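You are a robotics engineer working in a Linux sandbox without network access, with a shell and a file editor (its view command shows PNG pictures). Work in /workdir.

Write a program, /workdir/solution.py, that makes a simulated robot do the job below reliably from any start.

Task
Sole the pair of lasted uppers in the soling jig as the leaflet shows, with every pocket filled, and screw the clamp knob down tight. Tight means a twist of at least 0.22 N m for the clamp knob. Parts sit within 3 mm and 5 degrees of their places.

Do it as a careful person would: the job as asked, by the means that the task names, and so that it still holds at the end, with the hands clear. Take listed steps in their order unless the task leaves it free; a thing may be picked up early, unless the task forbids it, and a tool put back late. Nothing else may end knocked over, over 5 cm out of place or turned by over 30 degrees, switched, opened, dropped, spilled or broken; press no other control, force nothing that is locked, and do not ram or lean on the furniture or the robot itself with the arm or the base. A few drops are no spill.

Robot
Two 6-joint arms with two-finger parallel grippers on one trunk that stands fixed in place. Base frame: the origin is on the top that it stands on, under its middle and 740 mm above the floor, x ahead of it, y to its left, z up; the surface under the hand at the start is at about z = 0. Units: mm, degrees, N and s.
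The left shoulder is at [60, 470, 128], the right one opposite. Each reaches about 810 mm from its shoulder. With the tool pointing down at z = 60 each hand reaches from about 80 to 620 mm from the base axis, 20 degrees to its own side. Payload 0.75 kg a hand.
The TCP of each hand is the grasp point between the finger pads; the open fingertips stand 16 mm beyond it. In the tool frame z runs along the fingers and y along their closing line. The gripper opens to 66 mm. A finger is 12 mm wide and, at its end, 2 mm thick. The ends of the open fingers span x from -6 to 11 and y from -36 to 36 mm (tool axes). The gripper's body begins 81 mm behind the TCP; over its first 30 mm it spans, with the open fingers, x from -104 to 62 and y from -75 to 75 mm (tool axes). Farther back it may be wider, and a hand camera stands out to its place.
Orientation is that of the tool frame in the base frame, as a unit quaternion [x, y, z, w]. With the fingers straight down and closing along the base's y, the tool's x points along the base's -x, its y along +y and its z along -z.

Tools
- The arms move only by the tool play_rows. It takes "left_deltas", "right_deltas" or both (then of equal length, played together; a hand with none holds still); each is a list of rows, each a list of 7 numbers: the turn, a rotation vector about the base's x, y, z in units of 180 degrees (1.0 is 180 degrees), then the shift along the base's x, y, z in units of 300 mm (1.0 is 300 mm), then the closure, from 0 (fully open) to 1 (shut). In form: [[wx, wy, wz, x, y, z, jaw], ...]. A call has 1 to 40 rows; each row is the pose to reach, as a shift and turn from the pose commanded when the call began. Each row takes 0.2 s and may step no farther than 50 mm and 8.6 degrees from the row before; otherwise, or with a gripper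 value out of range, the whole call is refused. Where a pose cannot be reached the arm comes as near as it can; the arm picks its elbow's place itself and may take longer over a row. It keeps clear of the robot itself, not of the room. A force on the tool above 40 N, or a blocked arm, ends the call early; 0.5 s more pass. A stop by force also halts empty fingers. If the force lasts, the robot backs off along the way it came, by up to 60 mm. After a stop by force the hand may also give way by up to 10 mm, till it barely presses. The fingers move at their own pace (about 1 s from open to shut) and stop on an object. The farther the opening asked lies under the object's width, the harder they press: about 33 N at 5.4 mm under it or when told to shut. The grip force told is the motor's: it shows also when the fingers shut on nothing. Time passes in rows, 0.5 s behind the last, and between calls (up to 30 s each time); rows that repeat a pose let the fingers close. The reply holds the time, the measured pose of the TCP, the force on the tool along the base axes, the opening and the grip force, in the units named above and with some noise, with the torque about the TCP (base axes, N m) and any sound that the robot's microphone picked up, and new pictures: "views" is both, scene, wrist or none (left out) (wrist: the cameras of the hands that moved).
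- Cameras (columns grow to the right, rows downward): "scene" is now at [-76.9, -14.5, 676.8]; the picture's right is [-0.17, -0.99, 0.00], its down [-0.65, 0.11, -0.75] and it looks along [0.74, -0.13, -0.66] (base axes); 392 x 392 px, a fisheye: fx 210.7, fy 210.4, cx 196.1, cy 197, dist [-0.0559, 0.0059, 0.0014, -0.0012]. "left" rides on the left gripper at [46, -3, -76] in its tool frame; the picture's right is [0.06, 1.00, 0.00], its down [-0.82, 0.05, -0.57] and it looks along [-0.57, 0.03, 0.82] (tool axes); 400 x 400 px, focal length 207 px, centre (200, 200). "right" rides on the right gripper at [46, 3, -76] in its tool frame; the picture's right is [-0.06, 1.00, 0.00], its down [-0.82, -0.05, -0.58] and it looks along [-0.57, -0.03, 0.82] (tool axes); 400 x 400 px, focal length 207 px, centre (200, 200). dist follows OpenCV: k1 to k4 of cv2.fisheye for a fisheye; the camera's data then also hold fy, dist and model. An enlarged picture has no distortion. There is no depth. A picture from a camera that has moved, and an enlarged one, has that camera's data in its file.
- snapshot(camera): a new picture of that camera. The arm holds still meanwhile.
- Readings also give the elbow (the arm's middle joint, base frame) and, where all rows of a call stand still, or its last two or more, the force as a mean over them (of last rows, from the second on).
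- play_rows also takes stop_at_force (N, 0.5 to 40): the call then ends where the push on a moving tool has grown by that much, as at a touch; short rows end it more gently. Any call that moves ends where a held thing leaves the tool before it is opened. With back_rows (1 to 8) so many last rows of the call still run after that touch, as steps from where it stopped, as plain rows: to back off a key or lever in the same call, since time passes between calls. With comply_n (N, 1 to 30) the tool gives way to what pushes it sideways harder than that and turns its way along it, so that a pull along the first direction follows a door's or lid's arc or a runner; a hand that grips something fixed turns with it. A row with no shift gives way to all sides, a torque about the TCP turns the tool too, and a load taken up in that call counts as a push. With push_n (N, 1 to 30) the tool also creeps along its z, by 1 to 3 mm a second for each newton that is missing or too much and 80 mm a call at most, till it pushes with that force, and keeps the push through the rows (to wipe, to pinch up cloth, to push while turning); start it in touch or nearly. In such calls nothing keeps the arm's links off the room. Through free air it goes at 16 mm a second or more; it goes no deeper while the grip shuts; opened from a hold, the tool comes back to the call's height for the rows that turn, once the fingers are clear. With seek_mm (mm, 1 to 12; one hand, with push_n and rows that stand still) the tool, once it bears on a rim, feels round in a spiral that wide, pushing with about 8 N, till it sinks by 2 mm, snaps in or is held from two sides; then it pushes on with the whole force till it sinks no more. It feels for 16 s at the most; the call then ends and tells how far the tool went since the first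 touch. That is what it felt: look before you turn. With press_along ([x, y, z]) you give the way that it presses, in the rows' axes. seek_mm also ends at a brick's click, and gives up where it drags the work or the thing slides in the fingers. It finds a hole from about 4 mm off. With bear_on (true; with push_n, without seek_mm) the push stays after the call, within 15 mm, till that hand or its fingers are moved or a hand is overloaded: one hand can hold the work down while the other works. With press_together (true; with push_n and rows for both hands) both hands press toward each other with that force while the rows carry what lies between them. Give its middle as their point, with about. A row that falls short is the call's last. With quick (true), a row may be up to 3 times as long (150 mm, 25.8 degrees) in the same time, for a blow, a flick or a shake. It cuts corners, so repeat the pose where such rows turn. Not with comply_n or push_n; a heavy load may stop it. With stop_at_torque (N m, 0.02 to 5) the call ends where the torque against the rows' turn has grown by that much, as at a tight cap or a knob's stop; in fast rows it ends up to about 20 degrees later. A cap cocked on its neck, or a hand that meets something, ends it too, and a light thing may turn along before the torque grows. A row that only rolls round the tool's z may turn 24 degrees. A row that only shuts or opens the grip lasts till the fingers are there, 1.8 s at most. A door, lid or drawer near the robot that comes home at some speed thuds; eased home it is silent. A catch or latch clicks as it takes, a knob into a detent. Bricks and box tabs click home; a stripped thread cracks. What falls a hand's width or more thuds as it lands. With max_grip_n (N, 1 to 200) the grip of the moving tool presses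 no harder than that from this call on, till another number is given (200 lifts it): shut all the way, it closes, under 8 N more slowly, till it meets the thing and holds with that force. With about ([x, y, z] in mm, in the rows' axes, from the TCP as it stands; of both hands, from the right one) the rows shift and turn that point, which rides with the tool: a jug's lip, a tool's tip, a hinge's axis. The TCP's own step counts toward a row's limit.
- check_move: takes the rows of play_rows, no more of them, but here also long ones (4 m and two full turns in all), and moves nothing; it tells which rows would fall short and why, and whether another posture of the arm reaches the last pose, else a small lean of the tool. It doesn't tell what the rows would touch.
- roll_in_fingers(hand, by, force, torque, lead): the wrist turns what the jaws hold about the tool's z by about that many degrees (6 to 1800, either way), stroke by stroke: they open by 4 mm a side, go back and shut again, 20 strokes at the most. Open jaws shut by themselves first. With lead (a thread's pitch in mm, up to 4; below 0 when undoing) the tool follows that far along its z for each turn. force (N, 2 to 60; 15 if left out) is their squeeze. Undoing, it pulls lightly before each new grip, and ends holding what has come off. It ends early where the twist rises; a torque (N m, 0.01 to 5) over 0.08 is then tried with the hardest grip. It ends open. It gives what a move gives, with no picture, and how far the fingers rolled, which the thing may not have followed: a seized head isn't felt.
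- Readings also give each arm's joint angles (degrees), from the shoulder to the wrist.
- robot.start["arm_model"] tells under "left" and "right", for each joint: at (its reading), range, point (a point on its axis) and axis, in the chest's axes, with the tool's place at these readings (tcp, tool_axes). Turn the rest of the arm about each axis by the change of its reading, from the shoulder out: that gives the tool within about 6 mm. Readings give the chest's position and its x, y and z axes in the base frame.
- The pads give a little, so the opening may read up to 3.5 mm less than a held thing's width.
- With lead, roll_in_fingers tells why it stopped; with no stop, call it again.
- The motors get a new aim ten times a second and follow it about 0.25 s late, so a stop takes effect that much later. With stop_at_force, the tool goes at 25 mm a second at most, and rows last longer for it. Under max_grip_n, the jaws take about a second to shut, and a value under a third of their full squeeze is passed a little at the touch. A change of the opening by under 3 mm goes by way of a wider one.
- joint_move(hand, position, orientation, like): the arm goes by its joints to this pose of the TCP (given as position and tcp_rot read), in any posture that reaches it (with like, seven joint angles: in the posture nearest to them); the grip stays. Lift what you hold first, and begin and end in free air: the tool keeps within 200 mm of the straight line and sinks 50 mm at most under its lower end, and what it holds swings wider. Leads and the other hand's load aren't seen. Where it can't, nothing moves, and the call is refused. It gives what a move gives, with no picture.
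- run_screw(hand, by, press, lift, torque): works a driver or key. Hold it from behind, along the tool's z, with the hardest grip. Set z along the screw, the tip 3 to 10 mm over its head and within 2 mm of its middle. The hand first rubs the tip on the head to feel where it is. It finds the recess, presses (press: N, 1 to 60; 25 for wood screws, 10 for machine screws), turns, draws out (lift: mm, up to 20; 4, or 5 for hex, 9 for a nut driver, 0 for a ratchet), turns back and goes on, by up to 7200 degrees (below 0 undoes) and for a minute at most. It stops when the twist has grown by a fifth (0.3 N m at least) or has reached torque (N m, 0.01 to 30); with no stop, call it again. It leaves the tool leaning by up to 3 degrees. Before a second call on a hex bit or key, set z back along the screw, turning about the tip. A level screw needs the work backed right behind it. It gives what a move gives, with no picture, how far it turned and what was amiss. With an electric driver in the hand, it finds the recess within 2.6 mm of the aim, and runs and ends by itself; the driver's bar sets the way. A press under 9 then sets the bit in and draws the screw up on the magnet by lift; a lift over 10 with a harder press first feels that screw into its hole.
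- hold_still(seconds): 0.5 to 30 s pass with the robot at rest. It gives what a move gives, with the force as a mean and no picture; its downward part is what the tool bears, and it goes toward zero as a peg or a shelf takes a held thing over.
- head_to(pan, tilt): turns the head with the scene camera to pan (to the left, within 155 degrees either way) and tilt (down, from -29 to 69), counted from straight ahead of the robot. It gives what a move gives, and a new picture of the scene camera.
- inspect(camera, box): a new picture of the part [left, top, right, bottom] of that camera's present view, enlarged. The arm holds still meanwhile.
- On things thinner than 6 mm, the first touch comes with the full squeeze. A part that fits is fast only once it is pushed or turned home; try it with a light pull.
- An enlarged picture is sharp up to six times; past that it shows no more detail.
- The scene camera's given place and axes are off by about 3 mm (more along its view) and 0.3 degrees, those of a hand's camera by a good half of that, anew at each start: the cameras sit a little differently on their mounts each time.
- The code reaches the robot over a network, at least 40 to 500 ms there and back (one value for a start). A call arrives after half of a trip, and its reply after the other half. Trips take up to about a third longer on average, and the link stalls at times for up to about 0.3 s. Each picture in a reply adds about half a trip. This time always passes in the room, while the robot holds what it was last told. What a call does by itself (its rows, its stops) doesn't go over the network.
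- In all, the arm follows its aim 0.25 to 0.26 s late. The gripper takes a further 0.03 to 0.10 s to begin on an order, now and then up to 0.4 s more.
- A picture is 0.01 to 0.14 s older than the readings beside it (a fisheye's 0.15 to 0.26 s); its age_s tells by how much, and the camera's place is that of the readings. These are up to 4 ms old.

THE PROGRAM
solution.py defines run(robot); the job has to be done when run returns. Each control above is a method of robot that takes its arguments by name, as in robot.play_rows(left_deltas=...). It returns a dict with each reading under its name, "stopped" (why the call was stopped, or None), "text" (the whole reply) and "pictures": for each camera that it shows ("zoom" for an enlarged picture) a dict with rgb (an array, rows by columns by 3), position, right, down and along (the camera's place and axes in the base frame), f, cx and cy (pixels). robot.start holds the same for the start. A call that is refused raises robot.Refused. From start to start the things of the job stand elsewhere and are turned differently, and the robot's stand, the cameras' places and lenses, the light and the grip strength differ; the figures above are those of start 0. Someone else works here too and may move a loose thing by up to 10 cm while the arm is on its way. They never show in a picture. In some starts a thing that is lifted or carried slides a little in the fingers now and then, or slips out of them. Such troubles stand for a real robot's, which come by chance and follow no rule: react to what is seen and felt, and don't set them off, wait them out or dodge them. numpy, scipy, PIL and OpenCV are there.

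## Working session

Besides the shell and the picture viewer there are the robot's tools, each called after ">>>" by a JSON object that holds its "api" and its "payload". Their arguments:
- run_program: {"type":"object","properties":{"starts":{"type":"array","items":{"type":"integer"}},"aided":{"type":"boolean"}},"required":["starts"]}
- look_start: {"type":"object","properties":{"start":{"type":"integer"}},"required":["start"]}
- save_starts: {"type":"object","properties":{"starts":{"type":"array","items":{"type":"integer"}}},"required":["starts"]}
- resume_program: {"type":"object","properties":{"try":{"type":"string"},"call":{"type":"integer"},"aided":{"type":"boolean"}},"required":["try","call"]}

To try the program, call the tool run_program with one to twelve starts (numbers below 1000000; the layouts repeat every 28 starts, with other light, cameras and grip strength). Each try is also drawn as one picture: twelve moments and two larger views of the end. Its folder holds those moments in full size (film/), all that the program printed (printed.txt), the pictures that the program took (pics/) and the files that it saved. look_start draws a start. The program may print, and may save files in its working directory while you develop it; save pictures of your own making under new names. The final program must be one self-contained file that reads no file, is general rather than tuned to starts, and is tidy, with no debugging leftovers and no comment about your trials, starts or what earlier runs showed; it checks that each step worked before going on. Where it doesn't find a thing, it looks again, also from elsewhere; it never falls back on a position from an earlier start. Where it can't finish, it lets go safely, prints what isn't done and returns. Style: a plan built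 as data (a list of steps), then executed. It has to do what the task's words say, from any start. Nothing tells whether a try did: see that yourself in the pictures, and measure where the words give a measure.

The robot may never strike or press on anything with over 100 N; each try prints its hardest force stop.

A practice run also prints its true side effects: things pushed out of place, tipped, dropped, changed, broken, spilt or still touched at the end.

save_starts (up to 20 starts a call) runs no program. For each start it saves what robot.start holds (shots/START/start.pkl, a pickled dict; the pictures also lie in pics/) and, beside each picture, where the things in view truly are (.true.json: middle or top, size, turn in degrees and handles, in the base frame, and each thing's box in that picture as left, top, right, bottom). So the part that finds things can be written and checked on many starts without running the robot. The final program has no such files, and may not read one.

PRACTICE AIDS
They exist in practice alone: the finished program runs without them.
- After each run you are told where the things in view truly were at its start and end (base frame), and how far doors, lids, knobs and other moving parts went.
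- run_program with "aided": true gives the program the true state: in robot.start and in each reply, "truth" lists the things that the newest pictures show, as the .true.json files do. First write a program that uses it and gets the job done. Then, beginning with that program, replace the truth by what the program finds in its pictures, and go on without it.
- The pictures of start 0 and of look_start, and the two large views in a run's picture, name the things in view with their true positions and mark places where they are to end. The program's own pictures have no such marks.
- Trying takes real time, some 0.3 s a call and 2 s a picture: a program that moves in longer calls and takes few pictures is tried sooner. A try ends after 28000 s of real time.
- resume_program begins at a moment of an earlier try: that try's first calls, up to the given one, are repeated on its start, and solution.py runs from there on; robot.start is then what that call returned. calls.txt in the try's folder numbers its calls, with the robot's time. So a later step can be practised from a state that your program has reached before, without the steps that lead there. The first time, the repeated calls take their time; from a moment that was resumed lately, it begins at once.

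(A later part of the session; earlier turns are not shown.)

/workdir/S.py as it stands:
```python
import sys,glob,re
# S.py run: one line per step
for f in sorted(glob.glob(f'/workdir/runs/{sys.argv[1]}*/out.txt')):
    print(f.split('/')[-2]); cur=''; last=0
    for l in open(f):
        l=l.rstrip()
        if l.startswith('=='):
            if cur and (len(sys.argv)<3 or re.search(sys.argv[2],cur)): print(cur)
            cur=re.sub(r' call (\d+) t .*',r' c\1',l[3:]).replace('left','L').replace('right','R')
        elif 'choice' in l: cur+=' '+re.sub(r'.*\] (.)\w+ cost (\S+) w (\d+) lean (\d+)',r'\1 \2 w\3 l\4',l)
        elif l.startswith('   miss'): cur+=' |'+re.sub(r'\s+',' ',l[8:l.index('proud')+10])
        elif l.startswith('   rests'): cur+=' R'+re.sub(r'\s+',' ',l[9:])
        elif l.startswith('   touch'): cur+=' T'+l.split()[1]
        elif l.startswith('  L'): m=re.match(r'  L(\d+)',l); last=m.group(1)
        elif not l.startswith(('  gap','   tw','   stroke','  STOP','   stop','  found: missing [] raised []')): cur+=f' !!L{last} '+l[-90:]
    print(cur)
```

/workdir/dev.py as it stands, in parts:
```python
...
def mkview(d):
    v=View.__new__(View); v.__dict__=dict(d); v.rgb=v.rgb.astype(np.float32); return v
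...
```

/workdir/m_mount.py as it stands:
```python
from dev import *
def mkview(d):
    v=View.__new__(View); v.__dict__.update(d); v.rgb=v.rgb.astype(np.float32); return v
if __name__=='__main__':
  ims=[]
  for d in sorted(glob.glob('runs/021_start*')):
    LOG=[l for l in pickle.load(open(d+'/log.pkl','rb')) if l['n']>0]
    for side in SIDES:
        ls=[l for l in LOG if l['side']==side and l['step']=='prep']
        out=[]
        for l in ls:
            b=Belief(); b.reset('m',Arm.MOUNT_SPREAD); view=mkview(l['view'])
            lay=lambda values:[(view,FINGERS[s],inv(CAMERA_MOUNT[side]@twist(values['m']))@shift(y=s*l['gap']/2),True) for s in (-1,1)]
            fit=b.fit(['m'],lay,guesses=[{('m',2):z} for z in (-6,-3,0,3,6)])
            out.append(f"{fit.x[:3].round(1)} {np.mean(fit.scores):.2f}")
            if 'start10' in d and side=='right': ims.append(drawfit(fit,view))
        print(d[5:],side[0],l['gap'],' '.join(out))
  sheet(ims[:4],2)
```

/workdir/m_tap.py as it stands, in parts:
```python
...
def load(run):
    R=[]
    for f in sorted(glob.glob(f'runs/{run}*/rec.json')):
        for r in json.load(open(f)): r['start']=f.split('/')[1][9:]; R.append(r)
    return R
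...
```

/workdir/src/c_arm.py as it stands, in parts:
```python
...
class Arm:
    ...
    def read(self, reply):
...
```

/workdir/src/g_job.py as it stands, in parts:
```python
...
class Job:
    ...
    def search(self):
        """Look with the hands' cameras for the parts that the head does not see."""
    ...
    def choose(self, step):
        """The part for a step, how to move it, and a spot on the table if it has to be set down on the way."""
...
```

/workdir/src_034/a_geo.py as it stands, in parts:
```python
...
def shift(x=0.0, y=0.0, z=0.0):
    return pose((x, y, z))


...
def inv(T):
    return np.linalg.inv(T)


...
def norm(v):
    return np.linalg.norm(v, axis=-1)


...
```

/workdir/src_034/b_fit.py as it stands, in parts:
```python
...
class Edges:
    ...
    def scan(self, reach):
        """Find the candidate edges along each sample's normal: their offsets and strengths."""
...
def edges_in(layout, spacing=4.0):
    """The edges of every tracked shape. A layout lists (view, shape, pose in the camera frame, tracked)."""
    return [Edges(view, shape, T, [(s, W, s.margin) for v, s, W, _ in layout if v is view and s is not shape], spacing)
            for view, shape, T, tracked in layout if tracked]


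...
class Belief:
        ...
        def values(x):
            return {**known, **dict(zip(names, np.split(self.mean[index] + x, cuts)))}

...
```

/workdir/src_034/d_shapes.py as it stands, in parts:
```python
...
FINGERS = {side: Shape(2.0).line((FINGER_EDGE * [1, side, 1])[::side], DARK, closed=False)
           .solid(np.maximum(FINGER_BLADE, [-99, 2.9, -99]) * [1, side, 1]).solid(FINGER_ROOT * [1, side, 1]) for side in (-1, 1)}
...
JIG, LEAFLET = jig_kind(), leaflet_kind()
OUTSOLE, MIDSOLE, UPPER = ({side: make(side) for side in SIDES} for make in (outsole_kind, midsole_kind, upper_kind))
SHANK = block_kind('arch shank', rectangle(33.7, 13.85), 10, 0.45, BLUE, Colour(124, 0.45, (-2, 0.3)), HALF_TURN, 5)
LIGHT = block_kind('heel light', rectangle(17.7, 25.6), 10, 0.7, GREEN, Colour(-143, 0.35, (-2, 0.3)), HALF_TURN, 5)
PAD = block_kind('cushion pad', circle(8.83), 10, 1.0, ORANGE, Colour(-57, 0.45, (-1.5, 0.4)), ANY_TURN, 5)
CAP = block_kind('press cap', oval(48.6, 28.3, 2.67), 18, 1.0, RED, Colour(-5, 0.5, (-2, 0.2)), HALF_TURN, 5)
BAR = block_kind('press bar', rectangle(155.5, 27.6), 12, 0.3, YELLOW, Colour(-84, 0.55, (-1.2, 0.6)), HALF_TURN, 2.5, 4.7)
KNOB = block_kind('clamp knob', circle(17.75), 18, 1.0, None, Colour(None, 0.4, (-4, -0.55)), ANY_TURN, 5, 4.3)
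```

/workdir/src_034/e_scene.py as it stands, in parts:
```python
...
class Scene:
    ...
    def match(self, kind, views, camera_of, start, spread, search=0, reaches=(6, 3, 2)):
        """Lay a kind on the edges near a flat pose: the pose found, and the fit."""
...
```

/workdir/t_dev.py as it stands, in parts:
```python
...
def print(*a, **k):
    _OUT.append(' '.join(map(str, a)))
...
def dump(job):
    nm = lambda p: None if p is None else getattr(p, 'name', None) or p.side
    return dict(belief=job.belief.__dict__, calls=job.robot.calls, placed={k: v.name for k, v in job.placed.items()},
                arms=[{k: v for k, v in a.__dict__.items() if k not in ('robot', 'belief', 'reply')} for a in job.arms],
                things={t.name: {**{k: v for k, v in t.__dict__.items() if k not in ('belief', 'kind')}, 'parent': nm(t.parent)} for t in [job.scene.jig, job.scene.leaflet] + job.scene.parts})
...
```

```bash
cd /workdir && for s in 10 9 5 18; do grep LAG runs/037_start$s/out.txt | grep "left 42 -90" | cut -c6-150; echo; done; python - <<'EOF'
import pickle,numpy as np
np.set_printoptions(precision=1,suppress=True,linewidth=200)
for r in ('038_start36','034_start11'):
    L=[l for l in pickle.load(open(f'runs/{r}/log.pkl','rb')) if l['n']>0 and l['step'] in('left inner pad','left outer pad')]
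    seen=None
    for l in L[:45]:
        if seen is None or np.abs(l['joints']-seen).max()>0.01: print(r,l['n'],l['step'],l['side'],l['joints'],l['tool'][:3,3])
        seen=l['joints']
EOF
```

```text
 left 42 -90 -22 8 [ 54.  35.  71.   3.  73. -37.] [ 1  1  1 -1 -1 -1] [-0.08  0.02 -0.54 -0.07  0.49 -0.28] [ 1.3 -0.2  2.5]
 left 42 -90 -32 0.5 [ 54.  36.  72.   3.  71. -37.] [ 1  1  1 -1 -1  1] [ 0.05  0.02 -0.34 -0.19  0.08 -0.08] [ 1.  -1.   1.5]
 left 42 -90 0 8 [ 54.  34.  70.   3.  76. -37.] [ 1 -1 -1  1  1  1] [ 0.09  0.18 -0.02 -0.21  0.1   0.12] [-0.3  0.3 -1.5]
 left 42 -90 -22 8 [ 54.  35.  71.   4.  73. -37.] [ 1  1  1  1 -1 -1] [ 0.09  0.07 -0.63  0.09  0.56 -0.16] [-0.2 -1.5  2.5]
 left 42 -90 -32 0.5 [ 54.  36.  73.   4.  71. -36.] [ 1  1  1  1 -1  1] [ 0.07  0.1  -0.26  0.08 -0.03  0.23] [ 0.1 -1.5  0.4]
 left 42 -90 -22 8 [ 54.  35.  72.   4.  73. -37.] [ 1 -1 -1  1  1 -1] [ 0.06  0.27  0.09  0.19  0.1  -0.08] [-1.6  0.3 -2.8]
 left 42 -90 -27 3 [ 54.  35.  72.   4.  72. -37.] [ 1 -1  1 -1 -1 -1] [ 0.04 -0.06 -0.36  0.13  0.33 -0.26] [-0.1 -1.1  2.4]
 left 42 -90 -32 0.5 [ 54.  36.  72.   4.  71. -37.] [ 1  1  1 -1 -1  1] [ 0.06  0.05 -0.46  0.02  0.41 -0.05] [ 0.  -1.1  1.8]

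 left 42 -90 -22 8 [ 46.  53.  38.   2.  89. -44.] [ 1  1  1 -1 -1 -1] [-0.01  0.1  -0.64 -0.03  0.48 -0.03] [ 0.6 -0.2  2.3]
 left 42 -90 -32 0.5 [ 46.  54.  40.   2.  87. -44.] [ 1  1  1 -1 -1 -1] [ 0.04  0.41 -0.16 -0.01  0.27 -0.11] [-0.9  0.5 -3.2]
 left 42 -90 0 8 [ 46.  53.  35.   2.  93. -45.] [ 1 -1 -1 -1  1 -1] [ 0.04  0.17 -0.32 -0.12  0.37 -0.32] [-0.3  0.3 -0.1]
 left 42 -90 -22 8 [ 46.  53.  39.   2.  89. -44.] [ 1 -1  1 -1 -1  1] [ 0.06 -0.01 -0.49 -0.12  0.33 -0.04] [ 0.3 -0.6  2.7]
 left 42 -90 -32 0.5 [ 46.  53.  41.   2.  87. -44.] [ 1  1  1  1 -1  1] [ 0.16 -0.28  0.45 -0.2  -0.32  0.07] [-0.8 -0.5  0.4]
 left 42 -90 -22 8 [ 46.  53.  40.   2.  88. -44.] [-1  1 -1  1  1  1] [-0.06 -0.04  1.09 -0.05 -0.62 -0.04] [-0.7  1.8 -5.3]
 left 42 -90 -27 3 [ 46.  53.  40.   2.  88. -44.] [-1  1 -1  1 -1  1] [-0.06 -0.04 -0.16 -0.02  0.28 -0.04] [0.3 0.7 1.2]
 left 42 -90 -32 0.5 [ 46.  54.  40.   2.  87. -44.] [-1  1  1  1 -1  1] [-0.07  0.12 -0.26 -0.02  0.26 -0.13] [0.5 0.6 0.1]

 left 42 -90 -22 8 [ 46.  55.  36.   1.  92. -43.] [ 1  1  1 -1 -1  1] [-0.11  0.17 -0.79 -0.04  0.65 -0.34] [1.1 0.6 2.4]
 left 42 -90 -32 0.5 [ 46.  55.  37.   1.  90. -43.] [ 1  1  1 -1 -1  1] [-0.02  0.52 -0.82 -0.04  0.65 -0.25] [ 0.3  0.2 -1. ]
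 left 42 -90 0 8 [ 46.  55.  32.   1.  96. -42.] [ 1 -1 -1 -1  1  1] [ 0.02  0.35  0.06 -0.2  -0.03 -0.02] [ 0.1  0.6 -3.8]
 left 42 -90 -22 8 [ 46.  54.  37.   1.  91. -42.] [ 1 -1  1  1 -1  1] [ 0.1  -0.33  0.42 -0.21 -0.34 -0.02] [-0.1 -0.3  1.2]
 left 42 -90 -32 0.5 [ 46.  55.  38.   1.  90. -42.] [ 1  1  1  1 -1  1] [ 0.24  0.38 -0.37  0.1   0.33  0.09] [-2.3 -1.7 -1.9]
 left 42 -90 -22 8 [ 46.  55.  36.   1.  92. -42.] [-1 -1 -1  1  1  1] [ 0.1   0.48 -0.47  0.1   0.37  0.26] [-1.1 -0.7 -2.4]
 left 42 -90 -27 3 [ 46.  55.  37.   1.  91. -42.] [-1 -1  1  1 -1 -1] [ 0.1   0.13 -0.26  0.1   0.13  0.28] [-0.8 -1.2  0. ]
 left 42 -90 -32 0.5 [ 46.  55.  38.   1.  90. -42.] [-1 -1  1  1 -1 -1] [ 0.09 -0.13 -0.15  0.09  0.15  0.27] [-0.7 -1.   2.1]

 left 42 -90 -22 8 [ 47.  53.  39.  -1.  88. -41.] [ 1  1  1 -1 -1 -1] [ 0.01  0.05 -0.65  0.14  0.4  -0.31] [ 0.2 -1.1  2.9]
 left 42 -90 -32 0.5 [ 47.  53.  41.  -1.  85. -41.] [ 1  1  1 -1 -1  1] [ 0.13  0.24  0.11 -0.16 -0.15 -0.31] [-0.7 -0.3 -3. ]
 left 42 -90 0 8 [ 47.  52.  37.  -1.  90. -40.] [-1 -1 -1  1  1  1] [ 0.15 -0.3   1.27 -0.16 -0.96  0.11] [-1.2 -0.2 -3.6]
 left 42 -90 -22 8 [ 47.  52.  40.  -1.  87. -40.] [-1  1  1  1 -1  1] [ 0.11 -0.17 -0.14 -0.07  0.04  0.1 ] [-0.2 -1.1  2.5]
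 left 42 -90 -32 0.5 [ 47.  53.  41.  -1.  85. -40.] [-1  1  1  1 -1  1] [ 0.1  -0.01 -0.01 -0.07 -0.05  0.1 ] [-0.4 -0.7  0.2]
 left 42 -90 -22 8 [ 47.  53.  39.  -1.  87. -40.] [-1 -1 -1  1  1  1] [ 0.01  0.3  -0.48  0.01  0.3   0.08] [ 0.1 -0.3 -0.5]
 left 42 -90 -27 3 [ 47.  53.  40.  -1.  86. -40.] [-1 -1  1  1 -1  1] [ 0.    0.14 -0.54  0.03  0.14  0.08] [ 0.8 -1.   1.4]
 left 42 -90 -32 0.5 [ 47.  53.  41.  -1.  85. -40.] [-1 -1  1  1 -1  1] [-0.02 -0.1  -0.24  0.02  0.01  0.07] [ 0.8 -0.7  2.3]

038_start36 104 left outer pad left [ 21.3 -30.8 145.2  -0.4  72.8   8.7] [202.1 411.5  94.9]
038_start36 105 left outer pad left [ 20.8 -20.4 152.5   0.   56.9  10.7] [199.8 413.   31.7]
038_start36 106 left outer pad left [ 44.3  50.8  37.5   4.9  90.7 125.3] [459.1  48.1  82.8]
038_start36 109 left outer pad left [ 44.3  51.   40.4   4.9  87.  125.1] [461.   46.1  65.4]
038_start36 112 left outer pad left [ 43.9  51.1  43.6   5.4  84.4 124. ] [460.8  49.6  48.3]
038_start36 113 left inner pad left [ 50.7  -8.  125.7  -0.3  69.5  10. ] [226.2 261.2  96.7]
038_start36 114 left inner pad left [ 50.9   0.5 130.7   0.1  57.4  11.1] [224.9 259.3  33. ]
038_start36 117 left inner pad left [ 45.8  55.4  28.5   3.7  93.6 142.1] [460.8  30.8  83.4]
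038_start36 120 left inner pad left [ 45.9  55.7  32.3   3.7  89.5 141.8] [461.5  27.9  60.4]
038_start36 123 left inner pad left [ 45.8  54.6  36.1   3.7  86.7 141.5] [461.1  29.7  52.3]
038_start36 126 left inner pad left [ 45.8  55.5  32.5   3.6  89.8 141.6] [460.8  29.5  61.4]
038_start36 129 left inner pad left [ 45.8  54.8  34.8   3.7  87.6 141.2] [461.3  28.5  56.6]
038_start36 132 left inner pad left [ 45.9  55.9  31.6   3.6  90.9 141.3] [460.   29.9  62. ]
038_start36 135 left inner pad left [ 45.9  54.3  36.2   3.8  86.8 141.4] [459.9  28.6  54.4]
038_start36 138 left inner pad left [ 45.7  55.1  33.2   3.8  89.5 141.5] [461.1  30.6  61.7]
038_start36 141 left inner pad left [ 45.8  54.   37.9   3.8  85.9 141.3] [458.6  30.7  49. ]
038_start36 144 left inner pad left [47.5 42.4 40.8 -2.  89.5 53.4] [452.   44.9 147.9]
038_start36 145 left inner pad left [ 40.1  44.2  39.8  12.3  91.6 126.3] [466.2  63.5 140.1]
038_start36 148 left inner pad left [ 44.8  26.4  71.9   5.6  63.3 -11.1] [439.4  62.  141.8]
034_start11 110 left outer pad left [  5.4  12.9  98.8   5.7  68.8 -92.8] [456.7 414.8  99.3]
034_start11 111 left outer pad left [  5.3  18.9 103.8   6.2  58.5 -94.1] [457.2 415.6  33.5]
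034_start11 112 left outer pad left [ 52.5  51.4  36.8   3.6  89.7 -54.6] [399.2   1.7  82.7]
034_start11 115 left outer pad left [ 52.   51.2  41.1   3.6  85.2 -55.3] [403.4   3.5  62.1]
034_start11 118 left outer pad left [ 52.   51.3  43.3   4.1  83.1 -55.6] [401.9   3.7  50.4]
034_start11 121 left inner pad left [ 76.5   4.6 111.5  -1.5  71.   -4.8] [135.4 148.3  94.9]
034_start11 122 left inner pad left [ 77.2  10.9 117.   -1.7  59.7  -3.2] [131.7 149.4  31.9]
034_start11 123 left inner pad left [ 53.6  55.3  29.4   2.4  91.4 142.2] [402.4 -13.   82. ]
034_start11 126 left inner pad left [ 53.9  56.3  31.3   2.6  88.4 141.3] [402.2 -17.9  61.6]
034_start11 129 left inner pad left [ 53.7  56.5  33.3   2.8  86.5 141.2] [403.  -16.8  49.1]
```

```bash
cd /workdir && cat > m_reach.py <<'EOF'
import glob,re,pickle,sys,numpy as np
rows=[]
for d in sorted(sum((glob.glob(f'runs/{r}_start*') for r in sys.argv[1:]),[])):
    if d.endswith('038_start40'): continue
    LOG={l['n']:(l['joints'],l['side']) for l in pickle.load(open(d+'/log.pkl','rb')) if l['n']>0}
    cur=None
    for l in open(d+'/out.txt'):
        if l.startswith('=='): cur=dict(run=d[5:],step=l[3:l.index(' call')],miss=[],swung=0,touch=[]); rows.append(cur)
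        elif 'choice' in l: cur['lean']=int(re.search(r'lean (\d+)',l).group(1))
        elif l.startswith('  L'): n=int(re.match(r'  L(\d+)',l).group(1))
        elif l.startswith('   miss'):
            v=[float(x) for x in re.findall(r'-?\d+\.?\d*',l)]; cur['miss'].append(v); cur.setdefault('q',LOG[n][0])
        elif 'swung' in l: cur['swung']=1
for kind in ('pad','shank','light','outsole','midsole','upper','cap','bar','knob'):
    R=[r for r in rows if r['step'].endswith(kind) and r['miss']]
    print(kind,len(R),'mean tries %.2f'%np.mean([len(r['miss']) for r in R]),'max',max(len(r['miss']) for r in R),'swung',sum(r['swung'] for r in R))
    if kind in('pad','shank','light'):
      for lo,hi in ((0,38),(38,45),(45,55),(55,70),(70,180)):
        S=[r for r in R if lo<=r['q'][2]<hi]
        if S: print('   q3',lo,hi,len(S),'tries %.2f'%np.mean([len(r['miss']) for r in S]),'first %.2f'%np.mean([len(r['miss'])==1 and not r['swung'] for r in S]),'swung',sum(r['swung'] for r in S), 'leans',np.unique([r['lean'] for r in S],return_counts=True))
      for lean in (0,6,12,20,28):
        S=[r for r in R if r['lean']==lean]
        if S: print('   lean',lean,len(S),'tries %.2f'%np.mean([len(r['miss']) for r in S]),'swung',sum(r['swung'] for r in S))
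EOF
python m_reach.py 038; echo; python m_reach.py 032 034 | head -22
```

```text
pad 64 mean tries 1.14 max 4 swung 1
   q3 0 38 2 tries 2.50 first 0.50 swung 0 leans (array([0, 6]), array([1, 1]))
   q3 38 45 8 tries 1.00 first 1.00 swung 0 leans (array([ 0,  6, 20]), array([1, 6, 1]))
   q3 45 55 9 tries 1.00 first 0.89 swung 1 leans (array([ 0,  6, 12]), array([3, 5, 1]))
   q3 55 70 20 tries 1.05 first 0.95 swung 0 leans (array([ 0,  6, 12]), array([ 5, 14,  1]))
   q3 70 180 25 tries 1.20 first 0.88 swung 0 leans (array([ 0,  6, 12]), array([ 7, 15,  3]))
   lean 0 17 tries 1.00 swung 1
   lean 6 41 tries 1.17 swung 0
   lean 12 5 tries 1.40 swung 0
   lean 20 1 tries 1.00 swung 0
shank 23 mean tries 1.04 max 2 swung 1
   q3 45 55 4 tries 1.25 first 0.75 swung 0 leans (array([0]), array([4]))
   q3 55 70 13 tries 1.00 first 0.92 swung 1 leans (array([0, 6]), array([10,  3]))
   q3 70 180 6 tries 1.00 first 1.00 swung 0 leans (array([ 0, 20]), array([5, 1]))
   lean 0 19 tries 1.05 swung 1
   lean 6 3 tries 1.00 swung 0
   lean 20 1 tries 1.00 swung 0
light 22 mean tries 1.18 max 2 swung 0
   q3 70 180 22 tries 1.18 first 0.82 swung 0 leans (array([ 6, 12, 20]), array([ 1, 20,  1]))
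   lean 6 1 tries 1.00 swung 0
   lean 12 20 tries 1.15 swung 0
   lean 20 1 tries 2.00 swung 0
outsole 22 mean tries 1.09 max 2 swung 0
midsole 22 mean tries 1.05 max 2 swung 0
upper 20 mean tries 1.35 max 3 swung 0
cap 20 mean tries 1.30 max 3 swung 0
bar 10 mean tries 1.10 max 2 swung 0
knob 10 mean tries 1.90 max 4 swung 0

pad 153 mean tries 1.50 max 8 swung 10
   q3 0 38 7 tries 3.00 first 0.71 swung 0 leans (array([0, 6]), array([2, 5]))
   q3 38 45 23 tries 1.78 first 0.52 swung 5 leans (array([ 0,  6, 20]), array([ 6, 16,  1]))
   q3 45 55 25 tries 1.52 first 0.68 swung 1 leans (array([ 0,  6, 12]), array([ 5, 17,  3]))
   q3 55 70 45 tries 1.22 first 0.84 swung 1 leans (array([ 0,  6, 12]), array([21, 23,  1]))
   q3 70 180 53 tries 1.42 first 0.68 swung 3 leans (array([ 0,  6, 12, 20]), array([18, 24, 10,  1]))
   lean 0 52 tries 1.38 swung 7
   lean 6 85 tries 1.54 swung 3
   lean 12 14 tries 1.79 swung 0
   lean 20 2 tries 1.00 swung 0
shank 50 mean tries 1.60 max 8 swung 2
   q3 38 45 1 tries 1.00 first 1.00 swung 0 leans (array([20]), array([1]))
   q3 45 55 10 tries 2.10 first 0.50 swung 0 leans (array([0, 6]), array([9, 1]))
   q3 55 70 28 tries 1.32 first 0.82 swung 2 leans (array([0, 6]), array([21,  7]))
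   q3 70 180 11 tries 1.91 first 0.55 swung 0 leans (array([ 0,  6, 20]), array([9, 1, 1]))
   lean 0 39 tries 1.59 swung 1
   lean 6 9 tries 1.78 swung 1
   lean 20 2 tries 1.00 swung 0
light 47 mean tries 1.36 max 8 swung 0
   q3 45 55 1 tries 1.00 first 1.00 swung 0 leans (array([20]), array([1]))
   q3 70 180 46 tries 1.37 first 0.78 swung 0 leans (array([ 6, 12, 20]), array([ 2, 43,  1]))
   lean 6 2 tries 5.00 swung 0
```

```bash
cd /workdir && python S.py 038 '!!L' | grep -v "^tightening\|^checking\|^L arch shank c[2-6].*does not go\|^L inner pad c[2-4].*examined" | cut -c1-520 | head -70
```

```text
038_start28
038_start33
038_start35
press bar c395 r 8.6 w28 l12 RELAY l 2.8 w28 l0 !!L196 press bar: the press bar is not where it should be
press bar c421 !!L201   examined press bar 18 [185.5  61.9   0. ] 90 tilt 0.0 [1.   1.   0.1  0.05 0.05 1.  ] l 2.9 w28 l6 !!L204 press bar: the press bar is not where it should be
press bar c438 !!L209   examined press bar 18 [185.5  62.2   0. ] 90 tilt 0.0 [1.   1.   0.1  0.05 0.05 1.  ] l 2.9 w28 l6 !!L212 press bar: the press bar is not where it should be
press bar c455 !!L217   examined press bar 18 [185.5  62.4   0. ] 90 tilt 0.0 [1.   1.   0.1  0.05 0.05 1.  ] l 2.9 w28 l6 |[-0.8 -0.1 0.2 0.4 -0.3 0.4] proud 0.7  R[-1.2 -0.1 1. -0.1 0.3 0.5] 1.4
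038_start36
L inner pad c243 l 4.4 w18 l6 |[ 1.6 -2.4 7.9 -0.5 0.4 0.3] proud 3.5  |[ 0.4 -2.6 11.8 -0.6 0.4 -0.1] proud 8.0  |[ 0.6 -1.2 9.4 -0.4 0.4 0.1] proud 5.9  |[ 2.8 0.2 3.7 -0.1 -0. 0.1] proud 0.4  T5.3 T3.2 T3.5 !!L143 left inner pad: the cushion pad is not flush with its pocket !!L143   found: missing [] raised [('cushion pad 10', 458.0, 24.0, 22.0)]
038_start37
038_start38
R upper c443 r 2.4 w18 l0 !!L121 right upper: the lasted right upper is not where it should be
R upper c456 !!L124  lasted right upper 15 [ 272.6 -454.6    0. ] -86 tilt 0.0 [1.   1.   0.1  0.05 0.05 1.  ] r 2.4 w18 l0 |[-0.5 -1.2 0.2 -0.2 -0.2 0.1] proud 0.4  R[-0.3 0.2 0.1 0.8 -0.5 0.5] 1.0
038_start40
L midsole c68 l 3.2 w56 l0 !!L27 left midsole: the left midsole is not where it should be
L midsole c93 l 3.1 w56 l0 |[ 0.5 -5.4 5.1 -1.4 0.1 0.6] proud 5.8  |[ 2.5 2. 4.9 -0.8 -0.7 0.4] proud 6.1  |[-0.3 0.9 8.9 -0.6 -0.4 0.3] proud 9.7  |[ 0.5 0.8 8.8 -0.2 -0.4 0.4] proud 9.4  |[ 0.7 0.1 9.7 -0.6 -0.5 0.5] proud 10.5 |[-3.4 0.4 8.8 -0.2 -0.5 0.4] proud 9.5  |[ 2.7 -4.8 5.7 -1.2 -0.5 -0.3] proud 6.8  |[-1.9 0.1 9.6 -0.6 -0.4 0.5] proud 10.3 !!L46 left midsole: the left midsole does not go into its place
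L arch shank c186 l 3.0 w34 l6 |[-1.4 0.5 7.8 1. 0.5 0.1] proud 7.1  |[-1.7 0.4 7.8 0.6 0.6 -0.3] proud 7.1  |[-1.5 0.5 8.1 0.5 0.6 0. ] proud 7.3  |[1.3 1. 7.9 0.6 0.2 0.3] proud 7.1  |[-1.3 -0.1 8.4 0.5 0.4 -0.3] proud 7.6  |[-0.9 0.1 8.3 0.5 0.6 -0.1] proud 7.4  |[-1.1 0.8 8.1 0.6 0.7 -0.2] proud 7.2  |[ 1.2 -0.1 8. 0.7 0.1 -0.1] proud 7.2  !!L82 left arch shank: the arch shank does not go into its place
038_start42
R arch shank c122 r 3.6 w14 l0 |[ 0.2 0.5 4.4 -0.1 0.1 -0. ] proud -0.7 !!L46 right arch shank: the arch shank has swung in the fingers
038_start43
R outsole c48 r 2.9 w56 l0 !!L18 w 4 (right hand): the held thing left the tool; the commanded pose is now the measured one
R outsole c67 !!L21 examined right outsole 1 [ 445.1 -212.9    0. ] 1 tilt 0.0 [1.   1.   0.1  0.05 0.05 1.  ] r 2.9 w56 l0 |[-0.3 0.3 0.1 0.3 -0.2 0. ] proud 0.4  R[-0.3 -0. -0.1 -0. -0.1 -0.1] 0.1
L inner pad c253 r 8.0 w18 l20 !!L89 left inner pad: the fingers did not close on the cushion pad
038_start45
R outer pad c262 r 4.5 w18 l0 |[ 0.7 -0.2 3.4 -0. -0.2 -0.1] proud -0.8 !!L128 right outer pad: the cushion pad has swung in the fingers
R upper c352 r 2.7 w18 l0 !!L178 w 9 (right hand): the held thing left the tool; the commanded pose is now the measured one
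R upper c373 !!L185  lasted right upper 15 [ 476.6 -311.5    0. ] -16 tilt 0.0 [1.   1.   0.1  0.05 0.05 1.  ] r 2.5 w18 l0 |[ 0.8 -0. -0. 0.1 0.1 0.1] proud 0.0  R[ 0.3 0.5 -0.2 1.6 0.3 -0.4] 0.5
038_start46
038_start47
R midsole c82 r 7.6 w56 l6 !!L30 right midsole: the pose is out of reach
R midsole c96 !!L33 xamined right midsole 3 [ 657.9 -448.4    0. ] 74 tilt 0.0 [1.   1.   0.1  0.05 0.05 1.  ] r 13.1 w58 l12 |[-0.2 -0.2 -0.6 0.7 -0.1 -0. ] proud -0.1 R[-0.2 -0.2 -0.1 0.7 -0.3 -0.1] 0.6
L heel light c173 l 3.4 w18 l12 !!L55 left heel light: the heel light is not where it should be
L heel light c187 !!L60   examined heel light 7 [255.3  58.7   0. ] 34 tilt 0.0 [1.   1.   0.1  0.05 0.05 1.  ] l 3.5 w18 l12 |[1.3 0.1 6.1 0.1 0.1 0.3] proud 1.2  T-0.1
```

```bash
cd /workdir && awk '/== press bar/{f=1} f{print} /== clamp knob/{if(f) exit}' runs/038_start35/out.txt | cut -c1-170 | head -48; python - <<'EOF'
import cv2, numpy as np
ims=[cv2.imread(f'runs/038_start35/L{n:03d}.jpg') for n in (193,196,204,212)]+[cv2.imread('runs/038_start42/L046.jpg'),cv2.imread('runs/038_start45/L128.jpg')]
cv2.imwrite('/tmp/m.png', np.vstack([np.hstack(ims[:3]),np.hstack(ims[3:])]))
EOF
```

```text
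== press bar call 395 t 1028
  choice press bar 18 [ 574. -223.] right cost 8.6 w 28 lean 12 RELAY
  L185 ress bar 18:0.71/201 sur 0.5 arm [-0.   0.  -0.2] own [ 0.8 -0.3 -0.  -0.   0.   0.1]
  L186 ress bar 18:0.71/201 sur 0.5 arm [-0.   0.  -0.2] own [ 0.8 -0.3 -0.  -0.   0.   0.1]
  L187 ress bar 18:0.71/201 sur 0.5 arm [-0.   0.  -0.2] own [ 0.8 -0.3 -0.  -0.   0.   0.1]
  L188 ress bar 18:0.71/237 sur 0.6 arm [ 0.  -0.   0.2] own [-0.2 -0.   0.   0.   0.   0. ]
  L189 ress bar 18:0.71/237 sur 0.6 arm [ 0.  -0.   0.2] own [-0.2 -0.   0.   0.   0.   0. ]
  L190 ress bar 18:0.71/237 sur 0.6 arm [ 0.  -0.   0.2] own [-0.2 -0.   0.   0.   0.   0. ]
  gap 0.0 -> 27.7 23.1N z 21.4 F [1.09 1.19 5.44]
  gap 36.6 -> 36.4 0.0N z 18.4 F [0.69 2.09 6.37]
  choice press bar 18 [185.  60.] left cost 2.8 w 28 lean 0 
  L191 ress bar 18:0.41/232 sur 1.7 arm [-0.2  0.5  0. ] own [ 2.2  0.9  0.   0.  -0.  -0.2]
  L192 ress bar 18:0.41/232 sur 1.7 arm [-0.2  0.5  0. ] own [ 2.2  0.9  0.   0.  -0.  -0.2]
  L193 ress bar 18:0.41/232 sur 1.7 arm [-0.2  0.5  0. ] own [ 2.2  0.9  0.   0.  -0.  -0.2]
  L194 ress bar 18:0.39/286 sur 2.5 arm [-0.1  0.5  0.4] own [ 1.  -0.3  0.2 -0.  -0.  -0.1]
  L195 ress bar 18:0.39/286 sur 2.5 arm [-0.1  0.5  0.4] own [ 1.  -0.2  0.2 -0.  -0.  -0.1]
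  L196 ress bar 18:0.39/286 sur 2.5 arm [-0.1  0.5  0.4] own [ 1.  -0.2  0.2 -0.  -0.  -0.1]
press bar: the press bar is not where it should be
  found: missing [] raised []
== press bar call 421 t 1091
  L197 ress bar 18:0.78/216 sur 1.6 arm [0.5 0.2 0.1] own [-0.4 -0.6 -1.7 -4.4 -0.  -0. ]
  L198 ress bar 18:0.43/212 sur 2.9 arm [0.7 0.  0.4] own [-0.  -0.4  0.2 -2.4 -0.1  0. ]
  L199 ress bar 18:0.43/212 sur 2.9 arm [0.7 0.  0.4] own [-0.  -0.4  0.2 -2.4 -0.1  0. ]
  L200 ress bar 18:0.43/212 sur 2.9 arm [0.7 0.  0.4] own [-0.  -0.4  0.2 -2.4 -0.1  0. ]
  L201 ress bar 18:0.74/216 sur 2.6 arm [0.4 0.5 0.5] own [-0.2  0.3  0.2  1.1 -0.2  0.1]
  examined press bar 18 [185.5  61.9   0. ] 90 tilt 0.0 [1.   1.   0.1  0.05 0.05 1.  ]
  choice press bar 18 [185.  62.] left cost 2.9 w 28 lean 6 
  L202 ress bar 18:0.39/222 sur 1.7 arm [-0.2  0.5  0. ] own [ 1.   1.3  0.  -0.  -0.   0. ]
  L203 ress bar 18:0.39/222 sur 1.7 arm [-0.2  0.5  0. ] own [ 1.   1.3  0.  -0.  -0.   0. ]
  L204 ress bar 18:0.39/222 sur 1.7 arm [-0.2  0.5  0. ] own [ 1.   1.3  0.  -0.  -0.   0. ]
press bar: the press bar is not where it should be
  found: missing [] raised []
== press bar call 438 t 1131
  L205 ress bar 18:0.77/223 sur 1.1 arm [ 0.2  0.  -0. ] own [-0.2 -0.1 -1.3 -4.9 -0.3 -0. ]
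  L206 ress bar 18:0.43/211 sur 3.0 arm [0.7 0.3 0.3] own [ 0.1 -0.5 -0.2 -1.9  0.4 -0.1]
  L207 ress bar 18:0.43/211 sur 3.0 arm [0.7 0.3 0.3] own [ 0.1 -0.5 -0.2 -1.9  0.4 -0.1]
  L208 ress bar 18:0.43/211 sur 3.0 arm [0.7 0.3 0.3] own [ 0.1 -0.5 -0.2 -1.9  0.4 -0.1]
  L209 ress bar 18:0.72/218 sur 2.8 arm [-0.1  0.5  0.6] own [-0.1  0.4  0.2  1.3 -0.2  0.1]
  examined press bar 18 [185.5  62.2   0. ] 90 tilt 0.0 [1.   1.   0.1  0.05 0.05 1.  ]
  choice press bar 18 [186.  62.] left cost 2.9 w 28 lean 6 
  L210 ress bar 18:0.38/224 sur 1.7 arm [ 0.   0.6 -0.1] own [ 0.5  1.3  0.  -0.  -0.  -0.2]
  L211 ress bar 18:0.38/224 sur 1.7 arm [ 0.   0.6 -0.1] own [ 0.5  1.3  0.  -0.  -0.  -0.2]
  L212 ress bar 18:0.38/224 sur 1.7 arm [ 0.   0.6 -0.1] own [ 0.5  1.3  0.  -0.  -0.  -0.2]
press bar: the press bar is not where it should be
  found: missing [] raised []
== press bar call 455 t 1172
  L213 ress bar 18:0.76/221 sur 1.5 arm [0.3 0.2 0.1] own [-0.2 -0.  -0.6 -6.4 -0.1  0. ]
  L214 ress bar 18:0.45/213 sur 3.0 arm [0.7 0.2 0.2] own [-0.1 -0.6 -0.3 -1.3  0.1 -0. ]
```

View /tmp/m.png

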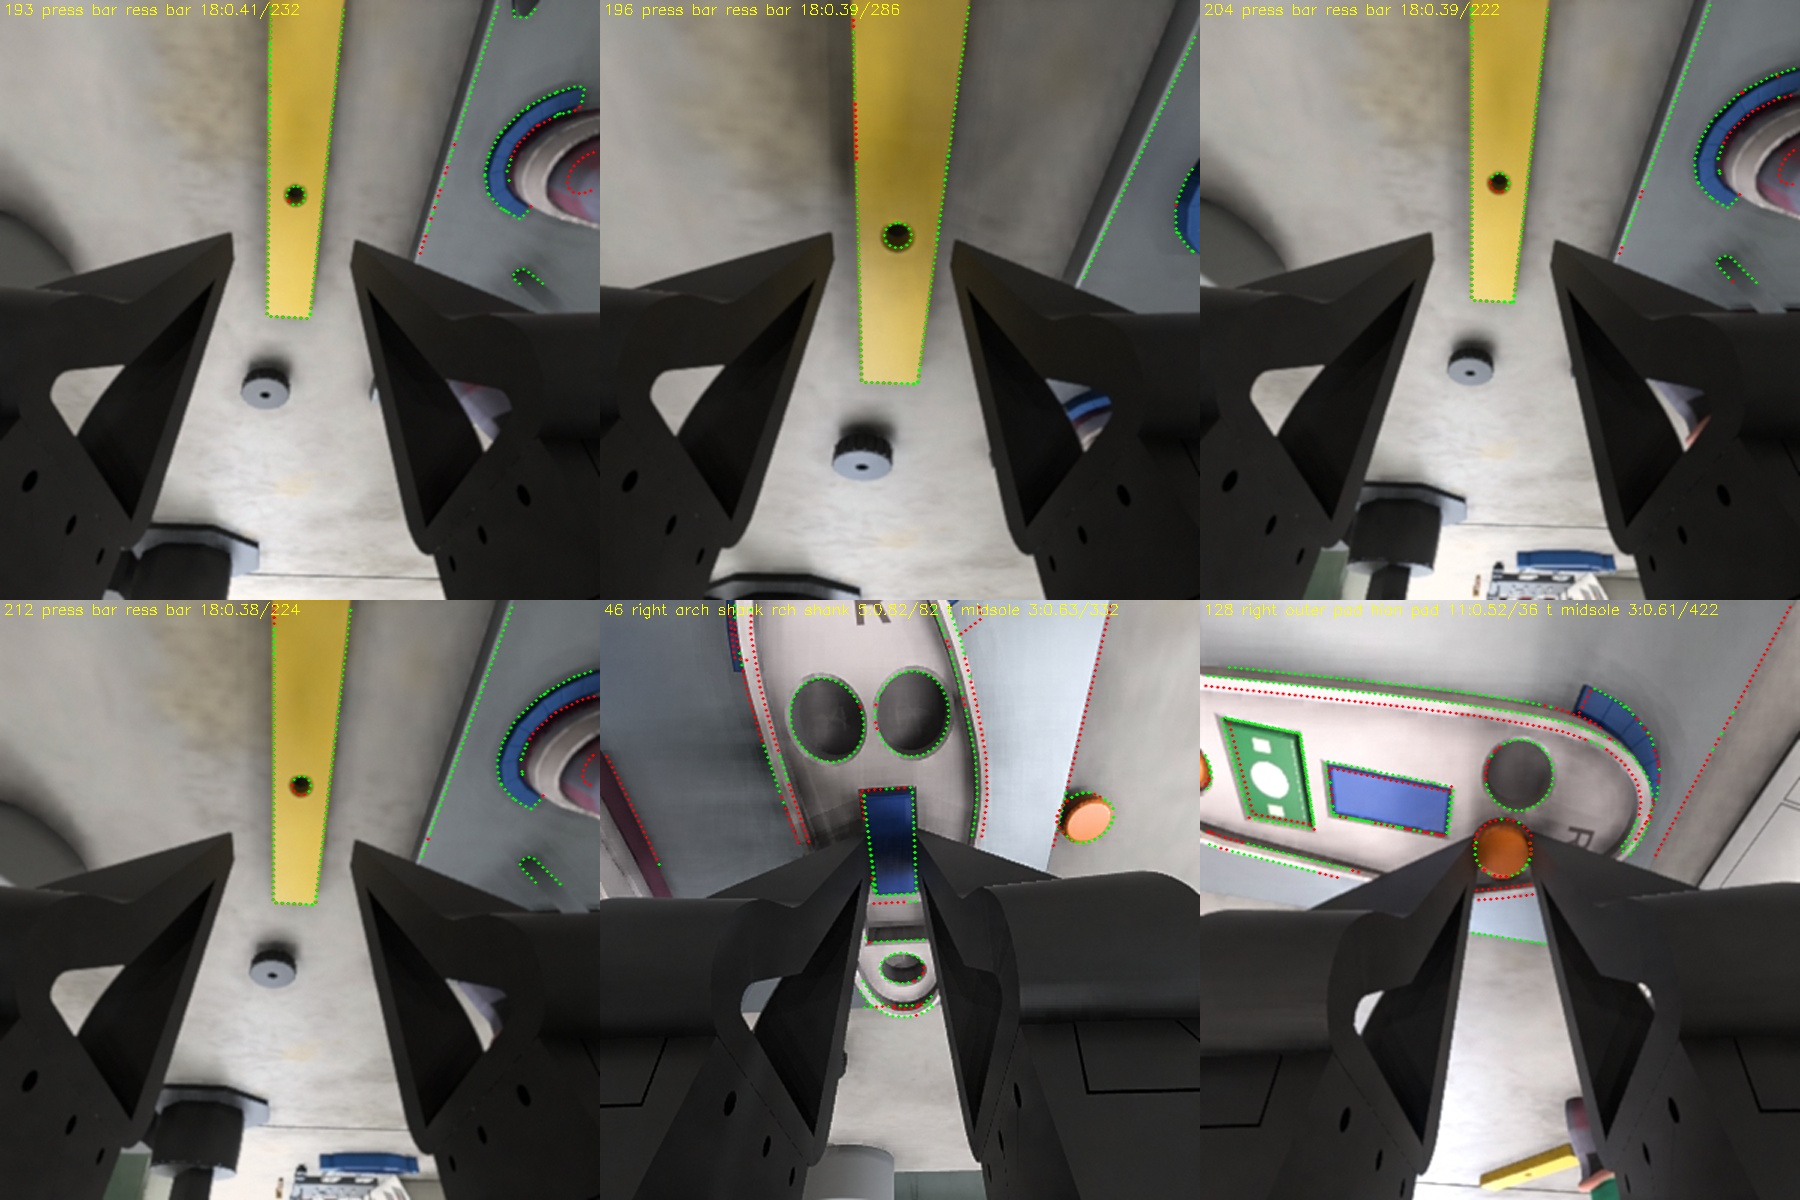

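```bash
cd /workdir && cat > m_score.py <<'EOF'
from dev import *
from m_mount import mkview
import re
KINDS={k.name:k for k in [JIG,LEAFLET,SHANK,LIGHT,PAD,CAP,BAR,KNOB,*OUTSOLE.values(),*MIDSOLE.values(),*UPPER.values()]}
def scores(l):
    view=mkview(l['view']); back=inv(l['cam']); name=l['focus'][0]
    lay=[(view,s,back@T,n==name) for n,(k,T) in l['things'].items() for s in KINDS[k].shapes if n==name or norm(T[:3,3]-l['tool'][:3,3])<250 and KINDS[k].height>10]
    lay+=[(view,FINGERS[s],back@l['tool']@shift(y=s*l['gap']/2),False) for s in (-1,1)]
    E=[e for e in edges_in(lay) if len(e)]; out=[]
    if not E: return [0,0,0,0]
    for e in E: e.scan(4)
    for sp in (0.7,1.2,1.6):
        P=[e.choose(np.zeros(len(e)),sp) for e in E]
        out.append(np.dot([np.average(w,weights=e.weights) for e,(f,w) in zip(E,P)],[len(e) for e in E])/sum(map(len,E)))
    f,w=map(np.concatenate,zip(*P)); out.append(np.average(f,weights=w+1e-9))
    return out
rows=[]
for d in sorted(sum((glob.glob(f'runs/{r}_start*') for r in sys.argv[1:]),[])):
    if d.endswith('038_start40'): continue
    LOG={l['n']:l for l in pickle.load(open(d+'/log.pkl','rb')) if l['n']>0}
    lines=open(d+'/out.txt').read().split('\n'); 
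    for i,t in enumerate(lines):
        m=re.match(r'  L(\d+) .*?:(\d\.\d+)/',t)
        if not m: continue
        n=int(m.group(1)); l=LOG[n]; nxt=LOG.get(n+1)
        if nxt is not None and np.array_equal(nxt['view']['rgb'],l['view']['rgb']): continue
        kind=l['things'][l['focus'][0]][0]
        if kind=='jig': continue
        bad='not where' in lines[i+1]
        if bad or float(m.group(2))<0.55 or kind=='press bar': rows.append((d[5:],n,kind.split()[-1],bad,float(m.group(2)),*scores(l),l['gap']))
pickle.dump(rows,open('/tmp/rows.pkl','wb'))
for r in rows:
    if r[3] or r[4]<0.46: print(r[:4],np.round(r[4:],2))
B=np.array([r[4:] for r in rows if r[2]=='bar']); print('bar',np.percentile(B,[5,25,50,75,95],axis=0))
EOF
python m_score.py 032 034 038
```

```text
('032_start0', 26, 'midsole', True) [ 0.    0.01  0.01  0.01  0.17 65.8 ]
('032_start0', 128, 'pad', True) [ 0.32  0.3   0.54  0.67 -0.57 16.7 ]
('032_start1', 48, 'shank', False) [ 0.14  0.12  0.21  0.26 -0.02 66.1 ]
('032_start10', 14, 'outsole', True) [ 0.    0.    0.    0.    1.36 66.1 ]
('032_start12', 27, 'midsole', True) [ 0.24  0.24  0.34  0.39 -0.09 54.4 ]
('032_start12', 89, 'pad', False) [ 0.42  0.42  0.67  0.78 -0.22 16.4 ]
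('032_start14', 14, 'outsole', True) [ 0.02  0.02  0.04  0.05  0.44 65.8 ]
('032_start18', 101, 'pad', True) [ 0.37  0.36  0.59  0.72 -0.74 16.7 ]
('032_start19', 329, 'knob', False) [ 0.4   0.25  0.39  0.48  0.55 35.3 ]
('032_start19', 332, 'knob', False) [ 0.43  0.29  0.41  0.49  0.38 35.3 ]
('032_start19', 335, 'knob', False) [ 0.43  0.33  0.44  0.52  0.33 35.6 ]
('032_start19', 389, 'bar', False) [ 0.29  0.28  0.4   0.46  0.26 48.3 ]
('032_start9', 176, 'pad', False) [ 0.44  0.44  0.57  0.64 -0.17 16.4 ]
('032_start9', 190, 'pad', False) [ 0.45  0.45  0.62  0.72  0.06 16.6 ]
('034_start1', 39, 'shank', True) [ 0.    0.    0.    0.    0.16 46.  ]
('034_start1', 59, 'shank', True) [0.  0.  0.  0.  0.  4.7]
('034_start1', 63, 'shank', True) [0.  0.  0.  0.  0.  5.6]
('034_start1', 163, 'pad', True) [ 0.27  0.27  0.49  0.6  -0.82 16.4 ]
('034_start10', 14, 'outsole', True) [ 0.01  0.01  0.01  0.02 -0.05 66.1 ]
('034_start11', 157, 'pad', False) [ 0.43  0.46  0.62  0.71 -0.25 16.7 ]
('034_start11', 161, 'pad', False) [ 0.44  0.47  0.61  0.69 -0.21 16.7 ]
('034_start11', 230, 'bar', False) [ 0.44  0.43  0.5   0.55  0.31 65.6 ]
('034_start13', 57, 'shank', True) [ 0.    0.    0.    0.    0.12 45.2 ]
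('034_start13', 83, 'light', False) [ 0.45  0.45  0.63  0.72  0.12 16.6 ]
('034_start13', 94, 'light', False) [ 0.41  0.41  0.58  0.68  0.56 16.7 ]
('034_start13', 216, 'pad', False) [ 0.34  0.35  0.6   0.71 -0.44 16.6 ]
('034_start14', 162, 'pad', True) [ 0.28  0.27  0.51  0.66 -0.87 16.3 ]
('034_start14', 173, 'pad', True) [ 0.3   0.32  0.54  0.66 -0.72 16.5 ]
('034_start16', 52, 'light', True) [ 0.    0.    0.    0.   -1.71 30.2 ]
('034_start19', 241, 'bar', False) [ 0.44  0.43  0.59  0.66  0.53 39.4 ]
('034_start6', 38, 'shank', True) [ 0.    0.    0.    0.   -0.13 45.5 ]
('034_start6', 123, 'pad', False) [ 0.41  0.4   0.59  0.69 -0.55 16.4 ]
('034_start6', 135, 'pad', True) [ 0.24  0.23  0.46  0.6  -0.78 16.4 ]
('034_start8', 159, 'pad', False) [ 0.43  0.44  0.6   0.68 -0.19 16.3 ]
('038_start35', 67, 'light', False) [ 0.42  0.42  0.55  0.62  0.3  16.7 ]
('038_start35', 193, 'bar', False) [ 0.41  0.42  0.56  0.65  0.6  39.8 ]
('038_start35', 196, 'bar', True) [ 0.39  0.39  0.55  0.63  0.53 39.8 ]
('038_start35', 200, 'bar', False) [ 0.43  0.43  0.58  0.66  0.5  65.6 ]
('038_start35', 204, 'bar', True) [ 0.39  0.4   0.53  0.63  0.64 39.5 ]
('038_start35', 208, 'bar', False) [ 0.43  0.43  0.58  0.66  0.56 65.6 ]
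('038_start35', 212, 'bar', True) [ 0.38  0.39  0.55  0.64  0.61 39.4 ]
('038_start35', 216, 'bar', False) [ 0.45  0.45  0.6   0.68  0.43 65.4 ]
('038_start35', 220, 'bar', False) [ 0.42  0.42  0.57  0.65  0.58 39.7 ]
('038_start35', 223, 'bar', False) [ 0.44  0.43  0.58  0.65  0.42 39.7 ]
('038_start35', 235, 'bar', False) [ 0.37  0.37  0.45  0.51  0.44 65.6 ]
('038_start35', 288, 'knob', False) [ 0.44  0.44  0.56  0.62 -0.36 65.7 ]
('038_start36', 82, 'light', False) [ 0.45  0.45  0.64  0.74  0.56 16.8 ]
('038_start37', 135, 'pad', False) [ 0.45  0.45  0.57  0.66 -0.25 16.4 ]
('038_start37', 138, 'pad', False) [ 0.44  0.44  0.6   0.7  -0.47 16.4 ]
('038_start37', 207, 'bar', False) [ 0.44  0.43  0.55  0.61  0.5  40.  ]
('038_start37', 210, 'bar', False) [ 0.45  0.45  0.59  0.66  0.32 40.  ]
('038_start38', 121, 'upper', True) [ 0.37  0.36  0.51  0.6   0.04 30.  ]
('038_start43', 239, 'knob', False) [ 0.41  0.39  0.61  0.71 -0.09 47.9 ]
('038_start45', 100, 'pad', False) [ 0.44  0.45  0.62  0.7  -0.27 16.3 ]
('038_start45', 115, 'pad', False) [ 0.4   0.41  0.62  0.74  0.16 16.4 ]
('038_start45', 264, 'knob', False) [ 0.44  0.42  0.58  0.65  0.11 48.  ]
('038_start46', 130, 'pad', False) [ 0.32  0.26  0.49  0.63 -0.92 16.3 ]
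('038_start47', 55, 'light', True) [ 0.    0.    0.    0.   -0.89 29.9 ]
('038_start47', 100, 'pad', False) [ 0.44  0.45  0.71  0.81 -0.38 16.6 ]
bar [[ 0.49  0.49  0.61  0.66 -0.08 27.6 ]
 [ 0.58  0.58  0.7   0.76  0.02 39.25]
 [ 0.69  0.69  0.78  0.82  0.07 47.2 ]
 [ 0.75  0.74  0.82  0.85  0.2  48.1 ]
 [ 0.82  0.82  0.89  0.93  0.39 65.9 ]]
```

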